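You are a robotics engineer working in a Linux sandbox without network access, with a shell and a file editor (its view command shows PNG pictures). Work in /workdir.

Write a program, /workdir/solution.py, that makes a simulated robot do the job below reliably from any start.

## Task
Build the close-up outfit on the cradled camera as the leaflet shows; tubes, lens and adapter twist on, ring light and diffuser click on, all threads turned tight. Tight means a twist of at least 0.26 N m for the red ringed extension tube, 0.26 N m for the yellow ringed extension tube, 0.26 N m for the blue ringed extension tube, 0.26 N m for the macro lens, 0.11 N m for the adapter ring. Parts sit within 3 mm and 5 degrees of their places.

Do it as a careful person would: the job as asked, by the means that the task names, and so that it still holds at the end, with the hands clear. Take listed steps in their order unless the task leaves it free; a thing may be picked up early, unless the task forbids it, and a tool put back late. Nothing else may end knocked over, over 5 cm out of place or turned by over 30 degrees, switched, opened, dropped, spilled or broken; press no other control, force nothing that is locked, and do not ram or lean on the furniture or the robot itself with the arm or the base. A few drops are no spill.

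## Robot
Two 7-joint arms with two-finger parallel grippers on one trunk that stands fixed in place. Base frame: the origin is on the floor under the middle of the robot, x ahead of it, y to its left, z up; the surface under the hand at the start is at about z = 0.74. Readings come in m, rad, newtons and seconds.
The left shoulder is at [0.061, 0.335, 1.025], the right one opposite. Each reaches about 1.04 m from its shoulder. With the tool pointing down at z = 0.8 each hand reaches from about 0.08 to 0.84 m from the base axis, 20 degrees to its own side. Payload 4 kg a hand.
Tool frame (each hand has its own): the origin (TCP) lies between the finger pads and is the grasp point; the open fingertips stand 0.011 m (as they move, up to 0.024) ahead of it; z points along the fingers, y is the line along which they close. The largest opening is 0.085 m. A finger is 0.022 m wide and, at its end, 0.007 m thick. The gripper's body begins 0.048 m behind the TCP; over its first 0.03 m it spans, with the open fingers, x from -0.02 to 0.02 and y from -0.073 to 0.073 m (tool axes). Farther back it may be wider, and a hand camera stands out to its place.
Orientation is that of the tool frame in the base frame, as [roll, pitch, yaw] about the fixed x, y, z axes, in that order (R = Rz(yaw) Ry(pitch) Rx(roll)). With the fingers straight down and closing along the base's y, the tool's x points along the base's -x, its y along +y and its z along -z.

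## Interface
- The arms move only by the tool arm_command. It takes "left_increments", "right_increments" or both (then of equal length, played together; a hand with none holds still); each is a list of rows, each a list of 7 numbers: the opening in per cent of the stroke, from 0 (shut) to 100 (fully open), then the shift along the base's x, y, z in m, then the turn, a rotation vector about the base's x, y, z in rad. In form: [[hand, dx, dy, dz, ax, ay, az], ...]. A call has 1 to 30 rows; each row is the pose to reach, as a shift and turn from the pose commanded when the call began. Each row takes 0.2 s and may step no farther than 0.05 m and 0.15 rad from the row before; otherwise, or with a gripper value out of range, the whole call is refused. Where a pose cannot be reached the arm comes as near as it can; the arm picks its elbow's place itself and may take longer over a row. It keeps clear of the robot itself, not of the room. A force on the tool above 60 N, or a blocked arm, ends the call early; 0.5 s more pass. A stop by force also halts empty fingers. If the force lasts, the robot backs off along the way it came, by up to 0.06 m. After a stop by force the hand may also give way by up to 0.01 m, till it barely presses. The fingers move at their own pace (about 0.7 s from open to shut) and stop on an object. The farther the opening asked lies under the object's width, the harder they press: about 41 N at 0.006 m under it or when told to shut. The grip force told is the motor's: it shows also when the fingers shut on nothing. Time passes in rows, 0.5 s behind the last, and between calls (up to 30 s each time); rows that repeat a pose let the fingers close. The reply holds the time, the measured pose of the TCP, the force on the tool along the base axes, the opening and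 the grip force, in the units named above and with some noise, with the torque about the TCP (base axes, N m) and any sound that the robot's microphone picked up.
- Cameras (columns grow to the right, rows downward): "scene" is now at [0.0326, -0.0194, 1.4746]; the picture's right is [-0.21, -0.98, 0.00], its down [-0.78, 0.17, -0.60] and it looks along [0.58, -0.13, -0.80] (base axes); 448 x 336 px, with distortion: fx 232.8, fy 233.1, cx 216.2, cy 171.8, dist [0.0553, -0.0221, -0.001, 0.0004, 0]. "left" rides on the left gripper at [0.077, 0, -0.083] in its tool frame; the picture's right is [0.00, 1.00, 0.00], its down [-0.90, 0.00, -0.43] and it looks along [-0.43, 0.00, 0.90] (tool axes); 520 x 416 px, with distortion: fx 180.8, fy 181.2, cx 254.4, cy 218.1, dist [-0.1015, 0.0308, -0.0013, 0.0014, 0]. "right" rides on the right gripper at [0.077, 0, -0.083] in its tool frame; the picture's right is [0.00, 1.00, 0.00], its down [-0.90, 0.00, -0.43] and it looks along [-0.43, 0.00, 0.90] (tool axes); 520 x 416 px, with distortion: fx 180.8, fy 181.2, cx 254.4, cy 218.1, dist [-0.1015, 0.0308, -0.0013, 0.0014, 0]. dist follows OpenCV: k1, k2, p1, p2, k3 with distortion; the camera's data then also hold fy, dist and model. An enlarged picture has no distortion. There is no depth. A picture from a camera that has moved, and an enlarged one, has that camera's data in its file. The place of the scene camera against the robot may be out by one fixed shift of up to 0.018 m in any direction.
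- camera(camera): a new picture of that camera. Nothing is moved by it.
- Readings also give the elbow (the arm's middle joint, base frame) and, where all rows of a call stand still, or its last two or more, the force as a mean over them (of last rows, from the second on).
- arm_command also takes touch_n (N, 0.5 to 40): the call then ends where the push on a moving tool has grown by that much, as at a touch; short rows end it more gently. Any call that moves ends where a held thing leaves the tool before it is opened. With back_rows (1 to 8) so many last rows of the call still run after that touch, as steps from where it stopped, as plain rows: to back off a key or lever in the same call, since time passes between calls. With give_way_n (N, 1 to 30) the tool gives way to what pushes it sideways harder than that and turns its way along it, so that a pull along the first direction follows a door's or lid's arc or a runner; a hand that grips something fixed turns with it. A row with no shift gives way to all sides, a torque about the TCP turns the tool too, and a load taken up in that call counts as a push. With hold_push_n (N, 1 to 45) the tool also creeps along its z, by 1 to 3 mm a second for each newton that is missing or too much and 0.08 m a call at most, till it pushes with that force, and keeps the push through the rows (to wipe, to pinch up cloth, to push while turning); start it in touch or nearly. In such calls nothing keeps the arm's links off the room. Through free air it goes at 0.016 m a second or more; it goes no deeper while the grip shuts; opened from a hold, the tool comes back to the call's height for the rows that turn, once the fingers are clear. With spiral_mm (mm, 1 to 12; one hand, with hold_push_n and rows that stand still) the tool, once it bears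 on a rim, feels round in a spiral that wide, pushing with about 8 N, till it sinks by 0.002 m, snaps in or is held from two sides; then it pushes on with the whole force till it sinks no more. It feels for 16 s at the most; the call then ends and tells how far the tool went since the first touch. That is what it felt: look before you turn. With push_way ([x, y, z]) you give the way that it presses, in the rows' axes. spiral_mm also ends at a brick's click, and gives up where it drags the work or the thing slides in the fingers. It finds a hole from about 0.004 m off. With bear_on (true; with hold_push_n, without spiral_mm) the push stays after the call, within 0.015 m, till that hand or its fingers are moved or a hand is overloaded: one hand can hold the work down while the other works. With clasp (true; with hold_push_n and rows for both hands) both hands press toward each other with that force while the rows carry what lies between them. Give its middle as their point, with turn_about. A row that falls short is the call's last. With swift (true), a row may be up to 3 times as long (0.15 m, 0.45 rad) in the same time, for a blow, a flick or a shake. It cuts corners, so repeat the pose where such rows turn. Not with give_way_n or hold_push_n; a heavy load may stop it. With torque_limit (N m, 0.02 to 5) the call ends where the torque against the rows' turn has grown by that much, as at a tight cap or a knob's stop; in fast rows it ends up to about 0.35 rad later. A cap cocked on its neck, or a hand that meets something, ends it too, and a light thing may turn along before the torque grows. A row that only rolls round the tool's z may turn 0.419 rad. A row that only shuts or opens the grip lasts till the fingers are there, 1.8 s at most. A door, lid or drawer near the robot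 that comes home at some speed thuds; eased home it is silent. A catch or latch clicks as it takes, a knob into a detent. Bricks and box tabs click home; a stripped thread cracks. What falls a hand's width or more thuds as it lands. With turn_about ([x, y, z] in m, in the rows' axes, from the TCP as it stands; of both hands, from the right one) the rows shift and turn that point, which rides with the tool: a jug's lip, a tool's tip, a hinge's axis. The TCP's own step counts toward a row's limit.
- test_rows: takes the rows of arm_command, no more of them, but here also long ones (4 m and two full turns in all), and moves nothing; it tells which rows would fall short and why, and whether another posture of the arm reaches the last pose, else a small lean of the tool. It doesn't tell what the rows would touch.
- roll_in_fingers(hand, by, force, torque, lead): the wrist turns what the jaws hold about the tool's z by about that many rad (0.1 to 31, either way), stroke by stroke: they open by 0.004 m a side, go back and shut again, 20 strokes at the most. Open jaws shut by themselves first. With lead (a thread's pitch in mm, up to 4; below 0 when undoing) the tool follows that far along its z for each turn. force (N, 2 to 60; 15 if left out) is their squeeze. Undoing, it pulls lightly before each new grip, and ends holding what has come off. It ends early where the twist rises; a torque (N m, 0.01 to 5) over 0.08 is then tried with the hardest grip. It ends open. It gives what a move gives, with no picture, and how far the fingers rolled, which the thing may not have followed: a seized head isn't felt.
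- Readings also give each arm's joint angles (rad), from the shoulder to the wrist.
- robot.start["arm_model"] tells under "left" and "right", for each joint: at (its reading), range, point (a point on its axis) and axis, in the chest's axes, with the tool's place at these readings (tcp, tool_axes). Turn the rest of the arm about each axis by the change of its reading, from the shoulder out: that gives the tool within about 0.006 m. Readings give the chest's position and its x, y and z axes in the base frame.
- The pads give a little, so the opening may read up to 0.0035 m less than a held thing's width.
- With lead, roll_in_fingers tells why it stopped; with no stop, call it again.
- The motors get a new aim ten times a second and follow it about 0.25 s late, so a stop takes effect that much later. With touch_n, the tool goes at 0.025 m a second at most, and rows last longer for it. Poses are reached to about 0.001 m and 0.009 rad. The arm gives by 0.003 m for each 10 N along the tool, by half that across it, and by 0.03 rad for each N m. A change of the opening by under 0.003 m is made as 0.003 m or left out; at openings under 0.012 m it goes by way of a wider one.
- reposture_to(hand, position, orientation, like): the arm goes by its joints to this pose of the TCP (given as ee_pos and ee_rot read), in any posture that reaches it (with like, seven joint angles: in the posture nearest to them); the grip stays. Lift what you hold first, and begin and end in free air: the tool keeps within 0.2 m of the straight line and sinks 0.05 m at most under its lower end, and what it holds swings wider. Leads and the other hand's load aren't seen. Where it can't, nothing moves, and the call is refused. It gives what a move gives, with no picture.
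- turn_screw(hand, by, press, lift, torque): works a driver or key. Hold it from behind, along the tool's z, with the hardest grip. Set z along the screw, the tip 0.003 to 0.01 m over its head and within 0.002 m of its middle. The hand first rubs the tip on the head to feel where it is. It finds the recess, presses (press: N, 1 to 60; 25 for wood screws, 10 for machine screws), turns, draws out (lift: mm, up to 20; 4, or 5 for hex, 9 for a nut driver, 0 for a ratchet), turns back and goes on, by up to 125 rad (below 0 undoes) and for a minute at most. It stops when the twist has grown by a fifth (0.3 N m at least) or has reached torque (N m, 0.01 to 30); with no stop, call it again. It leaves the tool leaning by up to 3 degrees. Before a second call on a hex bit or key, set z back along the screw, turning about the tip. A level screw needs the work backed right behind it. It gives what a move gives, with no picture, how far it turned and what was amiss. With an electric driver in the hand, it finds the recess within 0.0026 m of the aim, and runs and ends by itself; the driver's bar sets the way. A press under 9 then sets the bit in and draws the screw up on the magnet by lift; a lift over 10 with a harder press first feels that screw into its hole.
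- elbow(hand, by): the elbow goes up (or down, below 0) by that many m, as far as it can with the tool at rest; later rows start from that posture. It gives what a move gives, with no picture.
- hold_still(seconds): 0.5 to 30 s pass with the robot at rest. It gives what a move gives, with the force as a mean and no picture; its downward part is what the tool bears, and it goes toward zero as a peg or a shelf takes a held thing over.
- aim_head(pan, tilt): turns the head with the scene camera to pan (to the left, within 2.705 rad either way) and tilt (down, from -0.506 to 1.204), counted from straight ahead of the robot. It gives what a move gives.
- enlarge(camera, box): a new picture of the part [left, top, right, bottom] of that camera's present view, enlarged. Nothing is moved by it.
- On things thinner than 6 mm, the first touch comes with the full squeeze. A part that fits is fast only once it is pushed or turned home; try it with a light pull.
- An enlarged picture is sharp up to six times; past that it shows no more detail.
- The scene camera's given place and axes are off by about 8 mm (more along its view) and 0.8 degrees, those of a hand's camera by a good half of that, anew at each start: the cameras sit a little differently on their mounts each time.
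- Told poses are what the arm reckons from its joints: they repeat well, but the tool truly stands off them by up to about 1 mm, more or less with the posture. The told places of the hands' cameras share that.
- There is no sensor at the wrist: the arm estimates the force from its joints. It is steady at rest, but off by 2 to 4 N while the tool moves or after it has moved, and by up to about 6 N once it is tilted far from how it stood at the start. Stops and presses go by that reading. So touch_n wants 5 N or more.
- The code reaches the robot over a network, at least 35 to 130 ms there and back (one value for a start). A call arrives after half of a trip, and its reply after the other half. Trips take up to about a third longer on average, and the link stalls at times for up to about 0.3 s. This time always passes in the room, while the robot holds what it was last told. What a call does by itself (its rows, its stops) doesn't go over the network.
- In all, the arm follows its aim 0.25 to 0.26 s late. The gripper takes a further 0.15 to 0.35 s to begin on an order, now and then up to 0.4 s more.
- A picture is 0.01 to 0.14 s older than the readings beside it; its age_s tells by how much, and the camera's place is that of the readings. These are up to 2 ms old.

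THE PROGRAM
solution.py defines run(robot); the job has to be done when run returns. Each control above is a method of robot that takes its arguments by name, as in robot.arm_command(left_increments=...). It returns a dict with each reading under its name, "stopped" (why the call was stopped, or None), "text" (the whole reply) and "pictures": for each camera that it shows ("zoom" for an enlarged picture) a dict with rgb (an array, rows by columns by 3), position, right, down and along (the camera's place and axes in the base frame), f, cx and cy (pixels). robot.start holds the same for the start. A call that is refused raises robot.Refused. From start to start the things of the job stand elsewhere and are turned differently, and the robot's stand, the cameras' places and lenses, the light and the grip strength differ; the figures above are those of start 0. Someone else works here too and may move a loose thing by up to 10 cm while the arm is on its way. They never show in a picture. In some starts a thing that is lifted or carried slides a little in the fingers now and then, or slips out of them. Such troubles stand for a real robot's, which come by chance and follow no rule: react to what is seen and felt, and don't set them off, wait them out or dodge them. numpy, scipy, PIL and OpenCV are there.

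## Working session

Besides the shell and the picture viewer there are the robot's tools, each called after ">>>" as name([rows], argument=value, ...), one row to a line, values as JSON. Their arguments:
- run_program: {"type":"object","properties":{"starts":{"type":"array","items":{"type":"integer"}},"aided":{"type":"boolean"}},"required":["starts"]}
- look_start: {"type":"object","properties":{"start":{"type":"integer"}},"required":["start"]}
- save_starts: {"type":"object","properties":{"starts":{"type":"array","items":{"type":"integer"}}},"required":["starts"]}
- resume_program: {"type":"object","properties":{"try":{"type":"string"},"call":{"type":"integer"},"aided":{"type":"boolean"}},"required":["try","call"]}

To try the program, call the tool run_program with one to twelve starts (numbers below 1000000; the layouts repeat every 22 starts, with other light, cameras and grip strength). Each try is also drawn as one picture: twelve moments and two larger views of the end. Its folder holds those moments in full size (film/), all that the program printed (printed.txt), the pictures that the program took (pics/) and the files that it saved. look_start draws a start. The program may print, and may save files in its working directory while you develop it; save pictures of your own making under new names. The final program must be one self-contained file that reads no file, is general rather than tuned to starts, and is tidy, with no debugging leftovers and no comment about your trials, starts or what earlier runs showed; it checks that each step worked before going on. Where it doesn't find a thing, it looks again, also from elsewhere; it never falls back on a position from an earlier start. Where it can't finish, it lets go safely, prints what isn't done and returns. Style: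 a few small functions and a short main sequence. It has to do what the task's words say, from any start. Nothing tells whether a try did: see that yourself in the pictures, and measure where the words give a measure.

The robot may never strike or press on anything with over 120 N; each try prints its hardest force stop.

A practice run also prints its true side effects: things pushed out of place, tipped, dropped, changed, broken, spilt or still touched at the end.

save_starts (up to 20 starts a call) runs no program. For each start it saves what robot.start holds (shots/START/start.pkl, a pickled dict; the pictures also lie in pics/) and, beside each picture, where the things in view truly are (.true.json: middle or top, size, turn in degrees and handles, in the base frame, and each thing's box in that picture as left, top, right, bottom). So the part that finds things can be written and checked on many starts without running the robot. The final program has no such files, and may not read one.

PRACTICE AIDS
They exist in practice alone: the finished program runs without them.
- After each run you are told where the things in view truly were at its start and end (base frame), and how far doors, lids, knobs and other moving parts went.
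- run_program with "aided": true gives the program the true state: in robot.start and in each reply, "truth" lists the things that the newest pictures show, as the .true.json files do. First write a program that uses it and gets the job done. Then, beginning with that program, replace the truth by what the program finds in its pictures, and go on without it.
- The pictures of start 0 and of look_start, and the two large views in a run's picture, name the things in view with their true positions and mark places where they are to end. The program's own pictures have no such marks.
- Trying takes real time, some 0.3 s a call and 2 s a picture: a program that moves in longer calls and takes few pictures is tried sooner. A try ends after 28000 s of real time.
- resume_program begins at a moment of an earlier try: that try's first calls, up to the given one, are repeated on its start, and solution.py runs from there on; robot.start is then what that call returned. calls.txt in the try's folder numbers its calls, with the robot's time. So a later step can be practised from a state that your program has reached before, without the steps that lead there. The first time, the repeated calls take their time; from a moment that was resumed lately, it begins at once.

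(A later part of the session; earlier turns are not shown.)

View /workdir/pics/a.png

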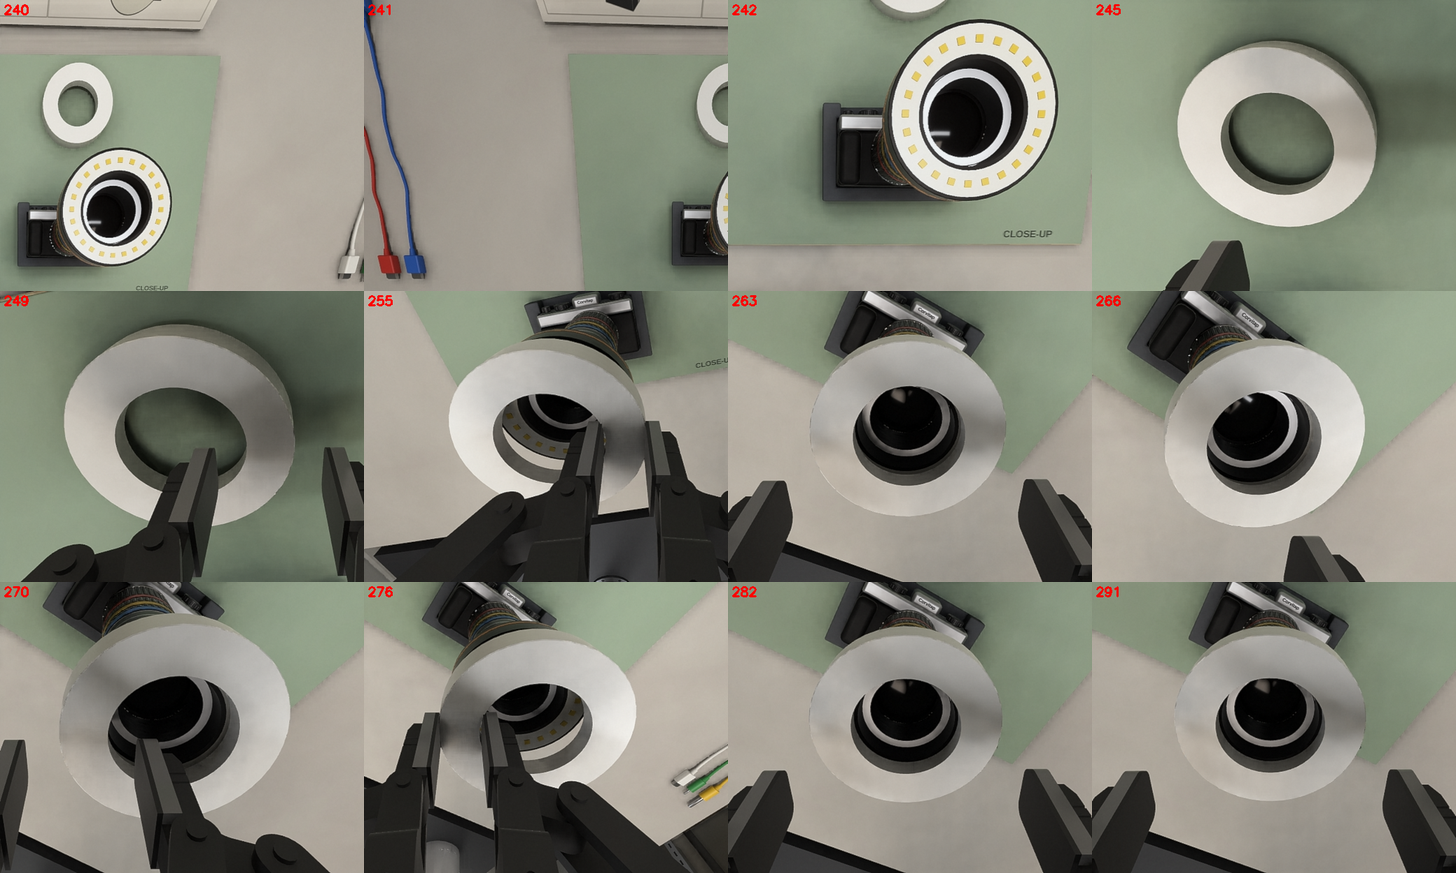

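View /workdir/runs/034_start241/film.png

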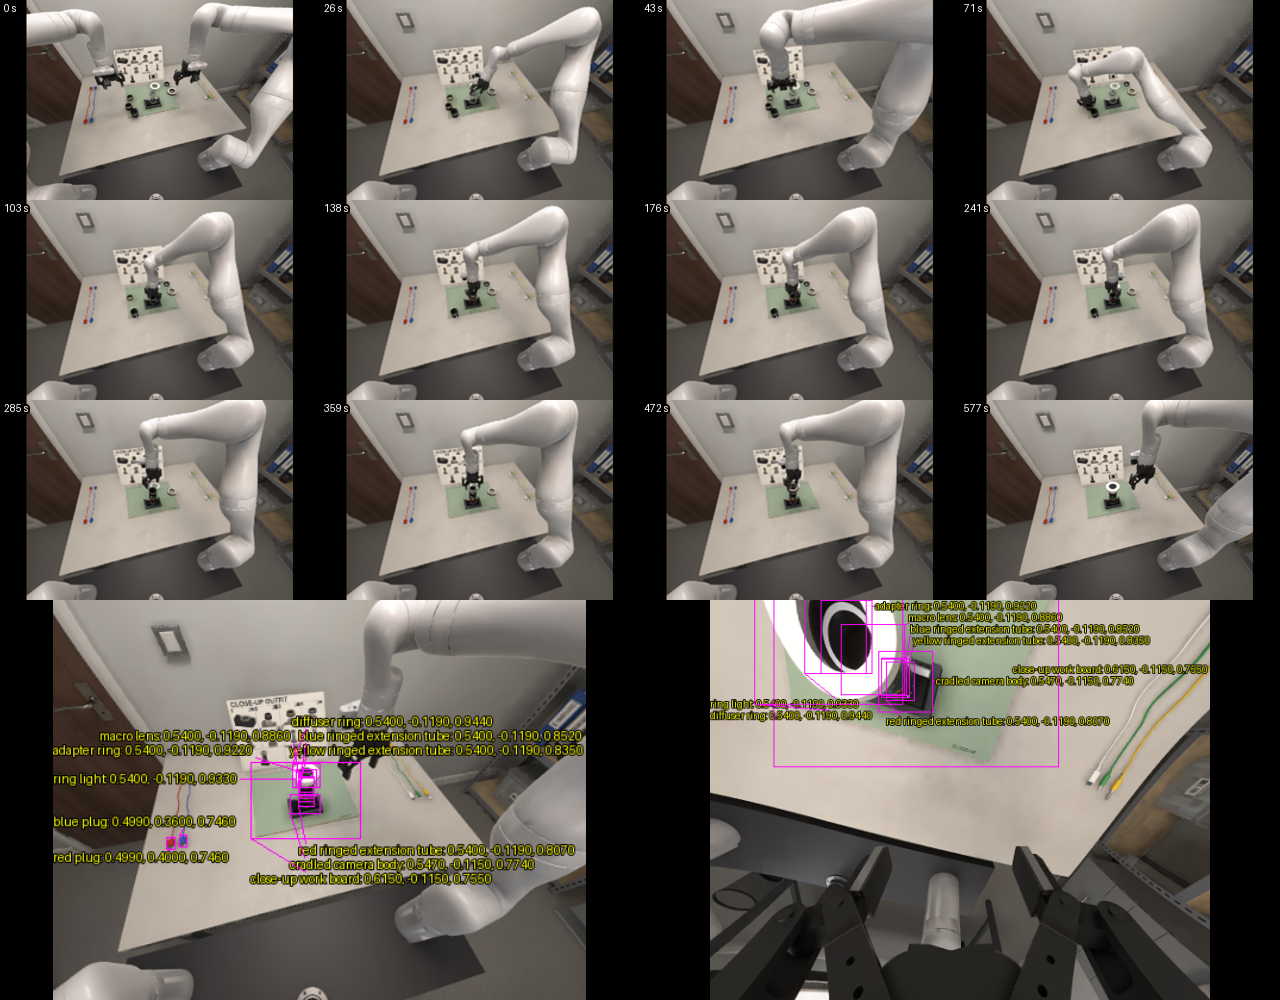

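>>> run_program(starts=[4400,4401,4402,4403,4404,4405,4406,4407,4408,4409,4410])

```text
start 4400: the program ran to its end; ended at 505 s after 240 calls; force stops 0; side effects: none; picture: runs/035_start4400/film.png
truly, at the start (base frame, m): red ringed extension tube middle [0.48, 0.113, 0.765], turned 39.0 degrees; yellow ringed extension tube middle [0.618, 0.034, 0.76], turned -62.0 degrees; blue ringed extension tube middle [0.634, -0.054, 0.757], turned -79.0 degrees; macro lens middle [0.452, 0.019, 0.778], turned -100.0 degrees; adapter ring middle [0.645, -0.14, 0.758], turned -90.0 degrees; ring light middle [0.664, -0.334, 0.755], turned 107.0 degrees; diffuser ring middle [0.727, -0.18, 0.756], turned -90.0 degrees; cradled camera body middle [0.547, -0.115, 0.774], turned -90.0 degrees; blue plug middle [0.499, 0.36, 0.746], turned -90.0 degrees; close-up work board middle [0.615, -0.115, 0.755], turned -90.0 degrees; red plug middle [0.499, 0.4, 0.746], turned -90.0 degrees; white plug middle [0.5, -0.58, 0.745], turned -90.0 degrees; blue lead middle [0.67, 0.36, 0.743]
truly, at the end (base frame, m): red ringed extension tube middle [0.54, -0.119, 0.807], turned -29.0 degrees; yellow ringed extension tube middle [0.54, -0.119, 0.835], turned -128.0 degrees; blue ringed extension tube middle [0.54, -0.119, 0.852], turned -141.0 degrees; macro lens middle [0.54, -0.119, 0.886], turned -161.0 degrees; adapter ring middle [0.54, -0.119, 0.922], turned -89.0 degrees; ring light middle [0.54, -0.119, 0.933], turned 111.0 degrees; diffuser ring middle [0.54, -0.119, 0.944], turned -89.0 degrees; cradled camera body middle [0.547, -0.115, 0.774], turned -91.0 degrees; close-up work board middle [0.615, -0.115, 0.755], turned -90.0 degrees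; red plug middle [0.499, 0.4, 0.746], turned -90.0 degrees; blue plug middle [0.499, 0.36, 0.746], turned -90.0 degrees
stopped in row 4 (right hand): the held thing left the tool; the commanded pose is now the measured one
the ring light is not seen where it should be; trying again

start 4401: the program ran to its end; ended at 531 s after 233 calls; force stops 0; side effects: none; picture: runs/035_start4401/film.png
truly, at the start (base frame, m): red ringed extension tube middle [0.487, 0.086, 0.768], turned -69.0 degrees; yellow ringed extension tube middle [0.629, 0.095, 0.76], turned 28.0 degrees; blue ringed extension tube middle [0.705, 0.008, 0.757], turned -153.0 degrees; macro lens middle [0.503, -0.165, 0.778], turned 86.0 degrees; adapter ring middle [0.645, -0.09, 0.758], turned -90.0 degrees; ring light middle [0.641, -0.25, 0.756], turned -23.0 degrees; diffuser ring middle [0.727, -0.13, 0.756], turned -90.0 degrees; cradled camera body middle [0.547, -0.065, 0.774], turned -90.0 degrees; close-up work board middle [0.615, -0.065, 0.755], turned -90.0 degrees; white plug middle [0.5, -0.53, 0.745], turned -90.0 degrees; green plug middle [0.497, -0.564, 0.746], turned -90.0 degrees; white lead middle [0.67, -0.53, 0.743]; yellow plug middle [0.489, -0.601, 0.747], turned -90.0 degrees; green lead middle [0.67, -0.565, 0.743]; blue plug middle [0.499, 0.41, 0.746], turned -90.0 degrees
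truly, at the end (base frame, m): red ringed extension tube middle [0.54, -0.069, 0.807], turned -132.0 degrees; yellow ringed extension tube middle [0.54, -0.069, 0.835], turned -34.0 degrees; blue ringed extension tube middle [0.54, -0.069, 0.852], turned 142.0 degrees; macro lens middle [0.54, -0.069, 0.886], turned 21.0 degrees; adapter ring middle [0.54, -0.069, 0.922], turned -91.0 degrees; ring light middle [0.54, -0.069, 0.933], turned -23.0 degrees; diffuser ring middle [0.54, -0.069, 0.944], turned -88.0 degrees; cradled camera body middle [0.547, -0.065, 0.774], turned -91.0 degrees; close-up work board middle [0.615, -0.065, 0.755], turned -90.0 degrees; red plug middle [0.499, 0.45, 0.746], turned -90.0 degrees; white plug middle [0.5, -0.53, 0.745], turned -90.0 degrees; blue plug middle [0.499, 0.41, 0.746], turned -90.0 degrees; green plug middle [0.497, -0.564, 0.746], turned -90.0 degrees

start 4402: the program ran to its end; ended at 556 s after 249 calls; force stops 0; side effects: none; picture: runs/035_start4402/film.png
truly, at the start (base frame, m): red ringed extension tube middle [0.508, 0.153, 0.768], turned -32.0 degrees; yellow ringed extension tube middle [0.663, 0.116, 0.76], turned -4.0 degrees; blue ringed extension tube middle [0.602, 0.189, 0.757], turned -177.0 degrees; macro lens middle [0.514, -0.274, 0.77], turned -52.0 degrees; adapter ring middle [0.758, 0.059, 0.758], turned 83.0 degrees; ring light middle [0.695, -0.213, 0.756], turned -117.0 degrees; diffuser ring middle [0.727, -0.08, 0.756], turned -90.0 degrees; cradled camera body middle [0.547, -0.015, 0.774], turned -90.0 degrees; blue plug middle [0.5, 0.46, 0.746], turned -90.0 degrees; red plug middle [0.5, 0.5, 0.746], turned -90.0 degrees; close-up work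 board middle [0.615, -0.015, 0.755], turned -90.0 degrees; blue lead middle [0.67, 0.46, 0.743]; red lead middle [0.67, 0.5, 0.743]
truly, at the end (base frame, m): red ringed extension tube middle [0.54, -0.019, 0.807], turned -94.0 degrees; yellow ringed extension tube middle [0.54, -0.019, 0.835], turned -72.0 degrees; blue ringed extension tube middle [0.54, -0.019, 0.852], turned 118.0 degrees; macro lens middle [0.54, -0.019, 0.886], turned -116.0 degrees; adapter ring middle [0.54, -0.019, 0.922], turned 83.0 degrees; ring light middle [0.54, -0.019, 0.933], turned -117.0 degrees; diffuser ring middle [0.54, -0.019, 0.944], turned -89.0 degrees; cradled camera body middle [0.547, -0.015, 0.774], turned -91.0 degrees; white plug middle [0.5, -0.48, 0.745], turned -90.0 degrees; red plug middle [0.5, 0.5, 0.746], turned -90.0 degrees; green plug middle [0.497, -0.514, 0.746], turned -90.0 degrees; blue plug middle [0.5, 0.46, 0.746], turned -90.0 degrees; close-up work board middle [0.615, -0.015, 0.755], turned -90.0 degrees; yellow plug middle [0.489, -0.551, 0.747], turned -90.0 degrees
the yellow tube is not seen where it should be
the yellow tube is not seen where it should be; trying again

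start 4403: the program ran to its end; ended at 523 s after 235 calls; force stops 0; side effects: none; picture: runs/035_start4403/film.png
truly, at the start (base frame, m): red ringed extension tube middle [0.575, 0.019, 0.768], turned 151.0 degrees; yellow ringed extension tube middle [0.75, -0.072, 0.76], turned 44.0 degrees; blue ringed extension tube middle [0.756, 0.021, 0.757], turned 169.0 degrees; macro lens middle [0.551, -0.432, 0.77], turned 171.0 degrees; adapter ring middle [0.634, -0.113, 0.758], turned -25.0 degrees; ring light middle [0.669, -0.385, 0.755], turned 36.0 degrees; diffuser ring middle [0.727, -0.23, 0.756], turned -90.0 degrees; cradled camera body middle [0.547, -0.165, 0.774], turned -90.0 degrees; close-up work board middle [0.615, -0.165, 0.755], turned -90.0 degrees; blue plug middle [0.499, 0.31, 0.746], turned -90.0 degrees; red plug middle [0.499, 0.35, 0.746], turned -90.0 degrees
truly, at the end (base frame, m): red ringed extension tube middle [0.54, -0.169, 0.807], turned 88.0 degrees; yellow ringed extension tube middle [0.54, -0.169, 0.835], turned -22.0 degrees; blue ringed extension tube middle [0.54, -0.169, 0.852], turned 104.0 degrees; macro lens middle [0.54, -0.169, 0.886], turned 108.0 degrees; adapter ring middle [0.54, -0.169, 0.922], turned -26.0 degrees; ring light middle [0.54, -0.169, 0.933], turned 38.0 degrees; diffuser ring middle [0.54, -0.169, 0.944], turned -89.0 degrees; cradled camera body middle [0.547, -0.165, 0.774], turned -91.0 degrees; close-up work board middle [0.615, -0.165, 0.755], turned -90.0 degrees
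the yellow tube is not seen where it should be
the yellow tube is not seen where it should be; trying again

start 4404: the program ran to its end; ended at 541 s after 243 calls; force stops 0; side effects: none; picture: runs/035_start4404/film.png
truly, at the start (base frame, m): red ringed extension tube middle [0.454, 0.143, 0.766], turned -133.0 degrees; yellow ringed extension tube middle [0.758, -0.234, 0.76], turned 2.0 degrees; blue ringed extension tube middle [0.701, 0.001, 0.757], turned 156.0 degrees; macro lens middle [0.54, -0.263, 0.778], turned -17.0 degrees; adapter ring middle [0.645, -0.09, 0.758], turned -90.0 degrees; ring light middle [0.64, -0.217, 0.756], turned -90.0 degrees; diffuser ring middle [0.727, -0.13, 0.756], turned -90.0 degrees; cradled camera body middle [0.547, -0.065, 0.774], turned -90.0 degrees; close-up work board middle [0.615, -0.065, 0.755], turned -90.0 degrees; blue plug middle [0.499, 0.41, 0.746], turned -90.0 degrees; red plug middle [0.499, 0.45, 0.746], turned -90.0 degrees; blue lead middle [0.67, 0.41, 0.743]; white plug middle [0.5, -0.53, 0.745], turned -90.0 degrees; red lead middle [0.67, 0.45, 0.743]; green plug middle [0.497, -0.564, 0.746], turned -90.0 degrees
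truly, at the end (base frame, m): red ringed extension tube middle [0.54, -0.069, 0.807], turned 165.0 degrees; yellow ringed extension tube middle [0.54, -0.069, 0.835], turned -56.0 degrees; blue ringed extension tube middle [0.54, -0.069, 0.852], turned 93.0 degrees; macro lens middle [0.54, -0.069, 0.886], turned -78.0 degrees; adapter ring middle [0.54, -0.069, 0.922], turned -90.0 degrees; ring light middle [0.54, -0.069, 0.933], turned -91.0 degrees; diffuser ring middle [0.54, -0.069, 0.944], turned -89.0 degrees; cradled camera body middle [0.547, -0.065, 0.774], turned -91.0 degrees; close-up work board middle [0.615, -0.065, 0.755], turned -90.0 degrees; red plug middle [0.499, 0.45, 0.746], turned -90.0 degrees; white plug middle [0.5, -0.53, 0.745], turned -90.0 degrees; blue plug middle [0.499, 0.41, 0.746], turned -90.0 degrees; green plug middle [0.497, -0.564, 0.746], turned -90.0 degrees
the blue tube is not seen where it should be
the blue tube is not seen where it should be; trying again

start 4405: the program ran to its end; ended at 538 s after 223 calls; force stops 0; side effects: none; picture: runs/035_start4405/film.png
truly, at the start (base frame, m): red ringed extension tube middle [0.551, -0.003, 0.768], turned 35.0 degrees; yellow ringed extension tube middle [0.806, -0.11, 0.76], turned -102.0 degrees; blue ringed extension tube middle [0.789, -0.359, 0.757], turned -116.0 degrees; macro lens middle [0.527, -0.353, 0.778], turned -101.0 degrees; adapter ring middle [0.695, -0.19, 0.758], turned -90.0 degrees; ring light middle [0.685, -0.364, 0.756], turned 79.0 degrees; diffuser ring middle [0.777, -0.23, 0.756], turned -90.0 degrees; white plug middle [0.55, -0.63, 0.745], turned -90.0 degrees; cradled camera body middle [0.597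, -0.165, 0.774], turned -90.0 degrees; green plug middle [0.547, -0.664, 0.746], turned -90.0 degrees; yellow plug middle [0.539, -0.701, 0.747], turned -90.0 degrees; blue plug middle [0.549, 0.31, 0.746], turned -90.0 degrees; close-up work board middle [0.665, -0.165, 0.755], turned -90.0 degrees; red plug middle [0.549, 0.35, 0.746], turned -90.0 degrees; white lead middle [0.72, -0.63, 0.743]; green lead middle [0.72, -0.665, 0.743]
truly, at the end (base frame, m): red ringed extension tube middle [0.59, -0.169, 0.807], turned -27.0 degrees; yellow ringed extension tube middle [0.59, -0.169, 0.835], turned -164.0 degrees; blue ringed extension tube middle [0.59, -0.169, 0.852], turned -178.0 degrees; macro lens middle [0.59, -0.169, 0.886], turned -164.0 degrees; adapter ring middle [0.59, -0.169, 0.922], turned -90.0 degrees; ring light middle [0.59, -0.169, 0.933], turned 79.0 degrees; diffuser ring middle [0.59, -0.169, 0.944], turned -91.0 degrees; cradled camera body middle [0.597, -0.165, 0.774], turned -91.0 degrees; close-up work board middle [0.665, -0.165, 0.755], turned -90.0 degrees

start 4406: the program ran to its end; ended at 677 s after 300 calls; force stops 0; side effects: none; picture: runs/035_start4406/film.png
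truly, at the start (base frame, m): red ringed extension tube middle [0.46, -0.071, 0.768], turned -102.0 degrees; yellow ringed extension tube middle [0.66, 0.194, 0.76], turned -177.0 degrees; blue ringed extension tube middle [0.712, 0.096, 0.757], turned -98.0 degrees; macro lens middle [0.576, -0.168, 0.778], turned -178.0 degrees; adapter ring middle [0.645, 0.01, 0.758], turned -90.0 degrees; ring light middle [0.691, -0.17, 0.756], turned -95.0 degrees; diffuser ring middle [0.727, -0.03, 0.756], turned -90.0 degrees; cradled camera body middle [0.547, 0.035, 0.774], turned -90.0 degrees; close-up work board middle [0.615, 0.035, 0.755], turned -90.0 degrees; white plug middle [0.5, -0.43, 0.745], turned -90.0 degrees; green plug middle [0.497, -0.464, 0.746], turned -90.0 degrees; blue plug middle [0.5, 0.51, 0.746], turned -90.0 degrees; white lead middle [0.67, -0.43, 0.743]; yellow plug middle [0.489, -0.501, 0.747], turned -90.0 degrees; green lead middle [0.67, -0.465, 0.743]; red plug middle [0.5, 0.55, 0.746], turned -90.0 degrees
truly, at the end (base frame, m): red ringed extension tube middle [0.54, 0.031, 0.807], turned -165.0 degrees; yellow ringed extension tube middle [0.54, 0.031, 0.835], turned 117.0 degrees; blue ringed extension tube middle [0.54, 0.031, 0.852], turned -159.0 degrees; macro lens middle [0.54, 0.031, 0.886], turned -79.0 degrees; adapter ring middle [0.54, 0.031, 0.922], turned -91.0 degrees; ring light middle [0.54, 0.031, 0.933], turned -97.0 degrees; diffuser ring middle [0.54, 0.031, 0.944], turned -90.0 degrees; white plug middle [0.5, -0.43, 0.745], turned -90.0 degrees; green plug middle [0.497, -0.464, 0.746], turned -90.0 degrees; red plug middle [0.5, 0.55, 0.746], turned -90.0 degrees; blue plug middle [0.5, 0.51,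 0.746], turned -90.0 degrees; yellow plug middle [0.489, -0.501, 0.747], turned -90.0 degrees; cradled camera body middle [0.547, 0.035, 0.774], turned -91.0 degrees; white lead middle [0.67, -0.43, 0.743]
stopped in row 5 (right hand): the held thing left the tool; the commanded pose is now the measured one
the macro lens is not seen where it should be; trying again
the macro lens had fallen over
the macro lens is not seen where it should be; trying again

start 4407: the program ran to its end; ended at 569 s after 257 calls; force stops 0; side effects: none; picture: runs/035_start4407/film.png
truly, at the start (base frame, m): red ringed extension tube middle [0.505, 0.118, 0.768], turned 87.0 degrees; yellow ringed extension tube middle [0.623, 0.151, 0.759], turned -68.0 degrees; blue ringed extension tube middle [0.63, 0.009, 0.757], turned -11.0 degrees; macro lens middle [0.496, -0.327, 0.77], turned -71.0 degrees; adapter ring middle [0.645, -0.09, 0.758], turned -90.0 degrees; ring light middle [0.683, -0.274, 0.756], turned 114.0 degrees; diffuser ring middle [0.727, -0.13, 0.756], turned -90.0 degrees; cradled camera body middle [0.547, -0.065, 0.774], turned -90.0 degrees; white plug middle [0.5, -0.53, 0.745], turned -90.0 degrees; close-up work board middle [0.615, -0.065, 0.755], turned -90.0 degrees; green plug middle [0.497, -0.564, 0.746], turned -90.0 degrees; blue plug middle [0.499, 0.41, 0.746], turned -90.0 degrees; yellow plug middle [0.489, -0.601, 0.747], turned -90.0 degrees; white lead middle [0.67, -0.53, 0.743]
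truly, at the end (base frame, m): red ringed extension tube middle [0.54, -0.069, 0.807], turned 25.0 degrees; yellow ringed extension tube middle [0.54, -0.069, 0.835], turned -130.0 degrees; blue ringed extension tube middle [0.54, -0.069, 0.852], turned -72.0 degrees; macro lens middle [0.54, -0.069, 0.886], turned -133.0 degrees; adapter ring middle [0.54, -0.069, 0.922], turned -91.0 degrees; ring light middle [0.54, -0.069, 0.933], turned 113.0 degrees; diffuser ring middle [0.54, -0.069, 0.944], turned -90.0 degrees; cradled camera body middle [0.547, -0.065, 0.774], turned -91.0 degrees; close-up work board middle [0.615, -0.065, 0.755], turned -90.0 degrees; red plug middle [0.499, 0.45, 0.746], turned -90.0 degrees; white plug middle [0.5, -0.53, 0.745], turned -90.0 degrees; blue plug middle [0.499, 0.41, 0.746], turned -90.0 degrees; green plug middle [0.497, -0.564, 0.746], turned -90.0 degrees

start 4408: the program ran to its end; ended at 569 s after 249 calls; force stops 0; side effects: none; picture: runs/035_start4408/film.png
truly, at the start (base frame, m): red ringed extension tube middle [0.598, 0.193, 0.768], turned -48.0 degrees; yellow ringed extension tube middle [0.776, 0.167, 0.76], turned -92.0 degrees; blue ringed extension tube middle [0.715, 0.05, 0.757], turned -90.0 degrees; macro lens middle [0.582, -0.123, 0.778], turned -27.0 degrees; adapter ring middle [0.695, -0.04, 0.758], turned -90.0 degrees; ring light middle [0.74, -0.221, 0.756], turned -91.0 degrees; diffuser ring middle [0.777, -0.08, 0.756], turned -90.0 degrees; cradled camera body middle [0.597, -0.015, 0.774], turned -90.0 degrees; close-up work board middle [0.665, -0.015, 0.755], turned -90.0 degrees; white plug middle [0.55, -0.48, 0.745], turned -90.0 degrees
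truly, at the end (base frame, m): red ringed extension tube middle [0.59, -0.019, 0.807], turned -111.0 degrees; yellow ringed extension tube middle [0.59, -0.019, 0.835], turned -156.0 degrees; blue ringed extension tube middle [0.59, -0.019, 0.852], turned -152.0 degrees; macro lens middle [0.59, -0.019, 0.886], turned -90.0 degrees; adapter ring middle [0.59, -0.019, 0.922], turned -91.0 degrees; ring light middle [0.59, -0.019, 0.933], turned -91.0 degrees; diffuser ring middle [0.59, -0.019, 0.944], turned -90.0 degrees; white plug middle [0.55, -0.48, 0.745], turned -90.0 degrees; cradled camera body middle [0.597, -0.015, 0.774], turned -91.0 degrees; green plug middle [0.547, -0.514, 0.746], turned -90.0 degrees; red plug middle [0.55, 0.5, 0.746], turned -90.0 degrees; blue plug middle [0.55, 0.46, 0.746], turned -90.0 degrees; yellow plug middle [0.539, -0.551, 0.747], turned -90.0 degrees

start 4409: the program ran to its end; ended at 474 s after 215 calls; force stops 0; side effects: none; picture: runs/035_start4409/film.png
truly, at the start (base frame, m): red ringed extension tube middle [0.54, 0.151, 0.76], turned 30.0 degrees; yellow ringed extension tube middle [0.701, 0.021, 0.76], turned -169.0 degrees; blue ringed extension tube middle [0.706, -0.061, 0.757], turned -163.0 degrees; macro lens middle [0.6, -0.291, 0.778], turned -76.0 degrees; adapter ring middle [0.681, -0.174, 0.758], turned 102.0 degrees; ring light middle [0.69, -0.267, 0.756], turned -90.0 degrees; diffuser ring middle [0.777, -0.18, 0.756], turned -90.0 degrees; cradled camera body middle [0.597, -0.115, 0.774], turned -90.0 degrees; close-up work board middle [0.665, -0.115, 0.755], turned -90.0 degrees; white plug middle [0.55, -0.58, 0.745], turned -90.0 degrees
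truly, at the end (base frame, m): red ringed extension tube middle [0.59, -0.119, 0.807], turned -32.0 degrees; yellow ringed extension tube middle [0.59, -0.119, 0.835], turned 127.0 degrees; blue ringed extension tube middle [0.59, -0.119, 0.852], turned 134.0 degrees; macro lens middle [0.59, -0.119, 0.886], turned -141.0 degrees; adapter ring middle [0.59, -0.119, 0.922], turned 97.0 degrees; ring light middle [0.59, -0.119, 0.933], turned -90.0 degrees; diffuser ring middle [0.59, -0.119, 0.944], turned -89.0 degrees; cradled camera body middle [0.597, -0.115, 0.774], turned -91.0 degrees; close-up work board middle [0.665, -0.115, 0.755], turned -90.0 degrees

start 4410: the program ran to its end; ended at 553 s after 246 calls; force stops 0; side effects: none; picture: runs/035_start4410/film.png
truly, at the start (base frame, m): red ringed extension tube middle [0.579, 0.19, 0.768], turned -98.0 degrees; yellow ringed extension tube middle [0.709, 0.239, 0.76], turned 50.0 degrees; blue ringed extension tube middle [0.666, 0.116, 0.757], turned -93.0 degrees; macro lens middle [0.489, 0.206, 0.778], turned 101.0 degrees; adapter ring middle [0.645, 0.01, 0.758], turned -90.0 degrees; ring light middle [0.691, -0.165, 0.756], turned -85.0 degrees; diffuser ring middle [0.727, -0.03, 0.756], turned -90.0 degrees; cradled camera body middle [0.547, 0.035, 0.774], turned -90.0 degrees; close-up work board middle [0.615, 0.035, 0.755], turned -90.0 degrees; white plug middle [0.5, -0.43, 0.745], turned -90.0 degrees; blue plug middle [0.499, 0.51, 0.746], turned -90.0 degrees; green plug middle [0.497, -0.464, 0.746], turned -90.0 degrees; white lead middle [0.67, -0.43, 0.743]; red plug middle [0.499, 0.55, 0.746], turned -90.0 degrees; close-up leaflet middle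 [0.902, -0.024, 0.873], turned -91.0 degrees
truly, at the end (base frame, m): red ringed extension tube middle [0.54, 0.031, 0.807], turned -160.0 degrees; yellow ringed extension tube middle [0.54, 0.031, 0.835], turned -13.0 degrees; blue ringed extension tube middle [0.54, 0.031, 0.852], turned -155.0 degrees; macro lens middle [0.54, 0.031, 0.886], turned 37.0 degrees; adapter ring middle [0.54, 0.031, 0.922], turned -98.0 degrees; ring light middle [0.54, 0.031, 0.933], turned -87.0 degrees; diffuser ring middle [0.54, 0.031, 0.944], turned -90.0 degrees; white plug middle [0.5, -0.43, 0.745], turned -90.0 degrees; green plug middle [0.497, -0.464, 0.746], turned -90.0 degrees; red plug middle [0.499, 0.55, 0.746], turned -90.0 degrees; blue plug middle [0.499, 0.51, 0.746], turned -90.0 degrees; yellow plug middle [0.489, -0.501, 0.747], turned -90.0 degrees; cradled camera body middle [0.547, 0.035, 0.774], turned -91.0 degrees; white lead middle [0.67, -0.43, 0.743]
```

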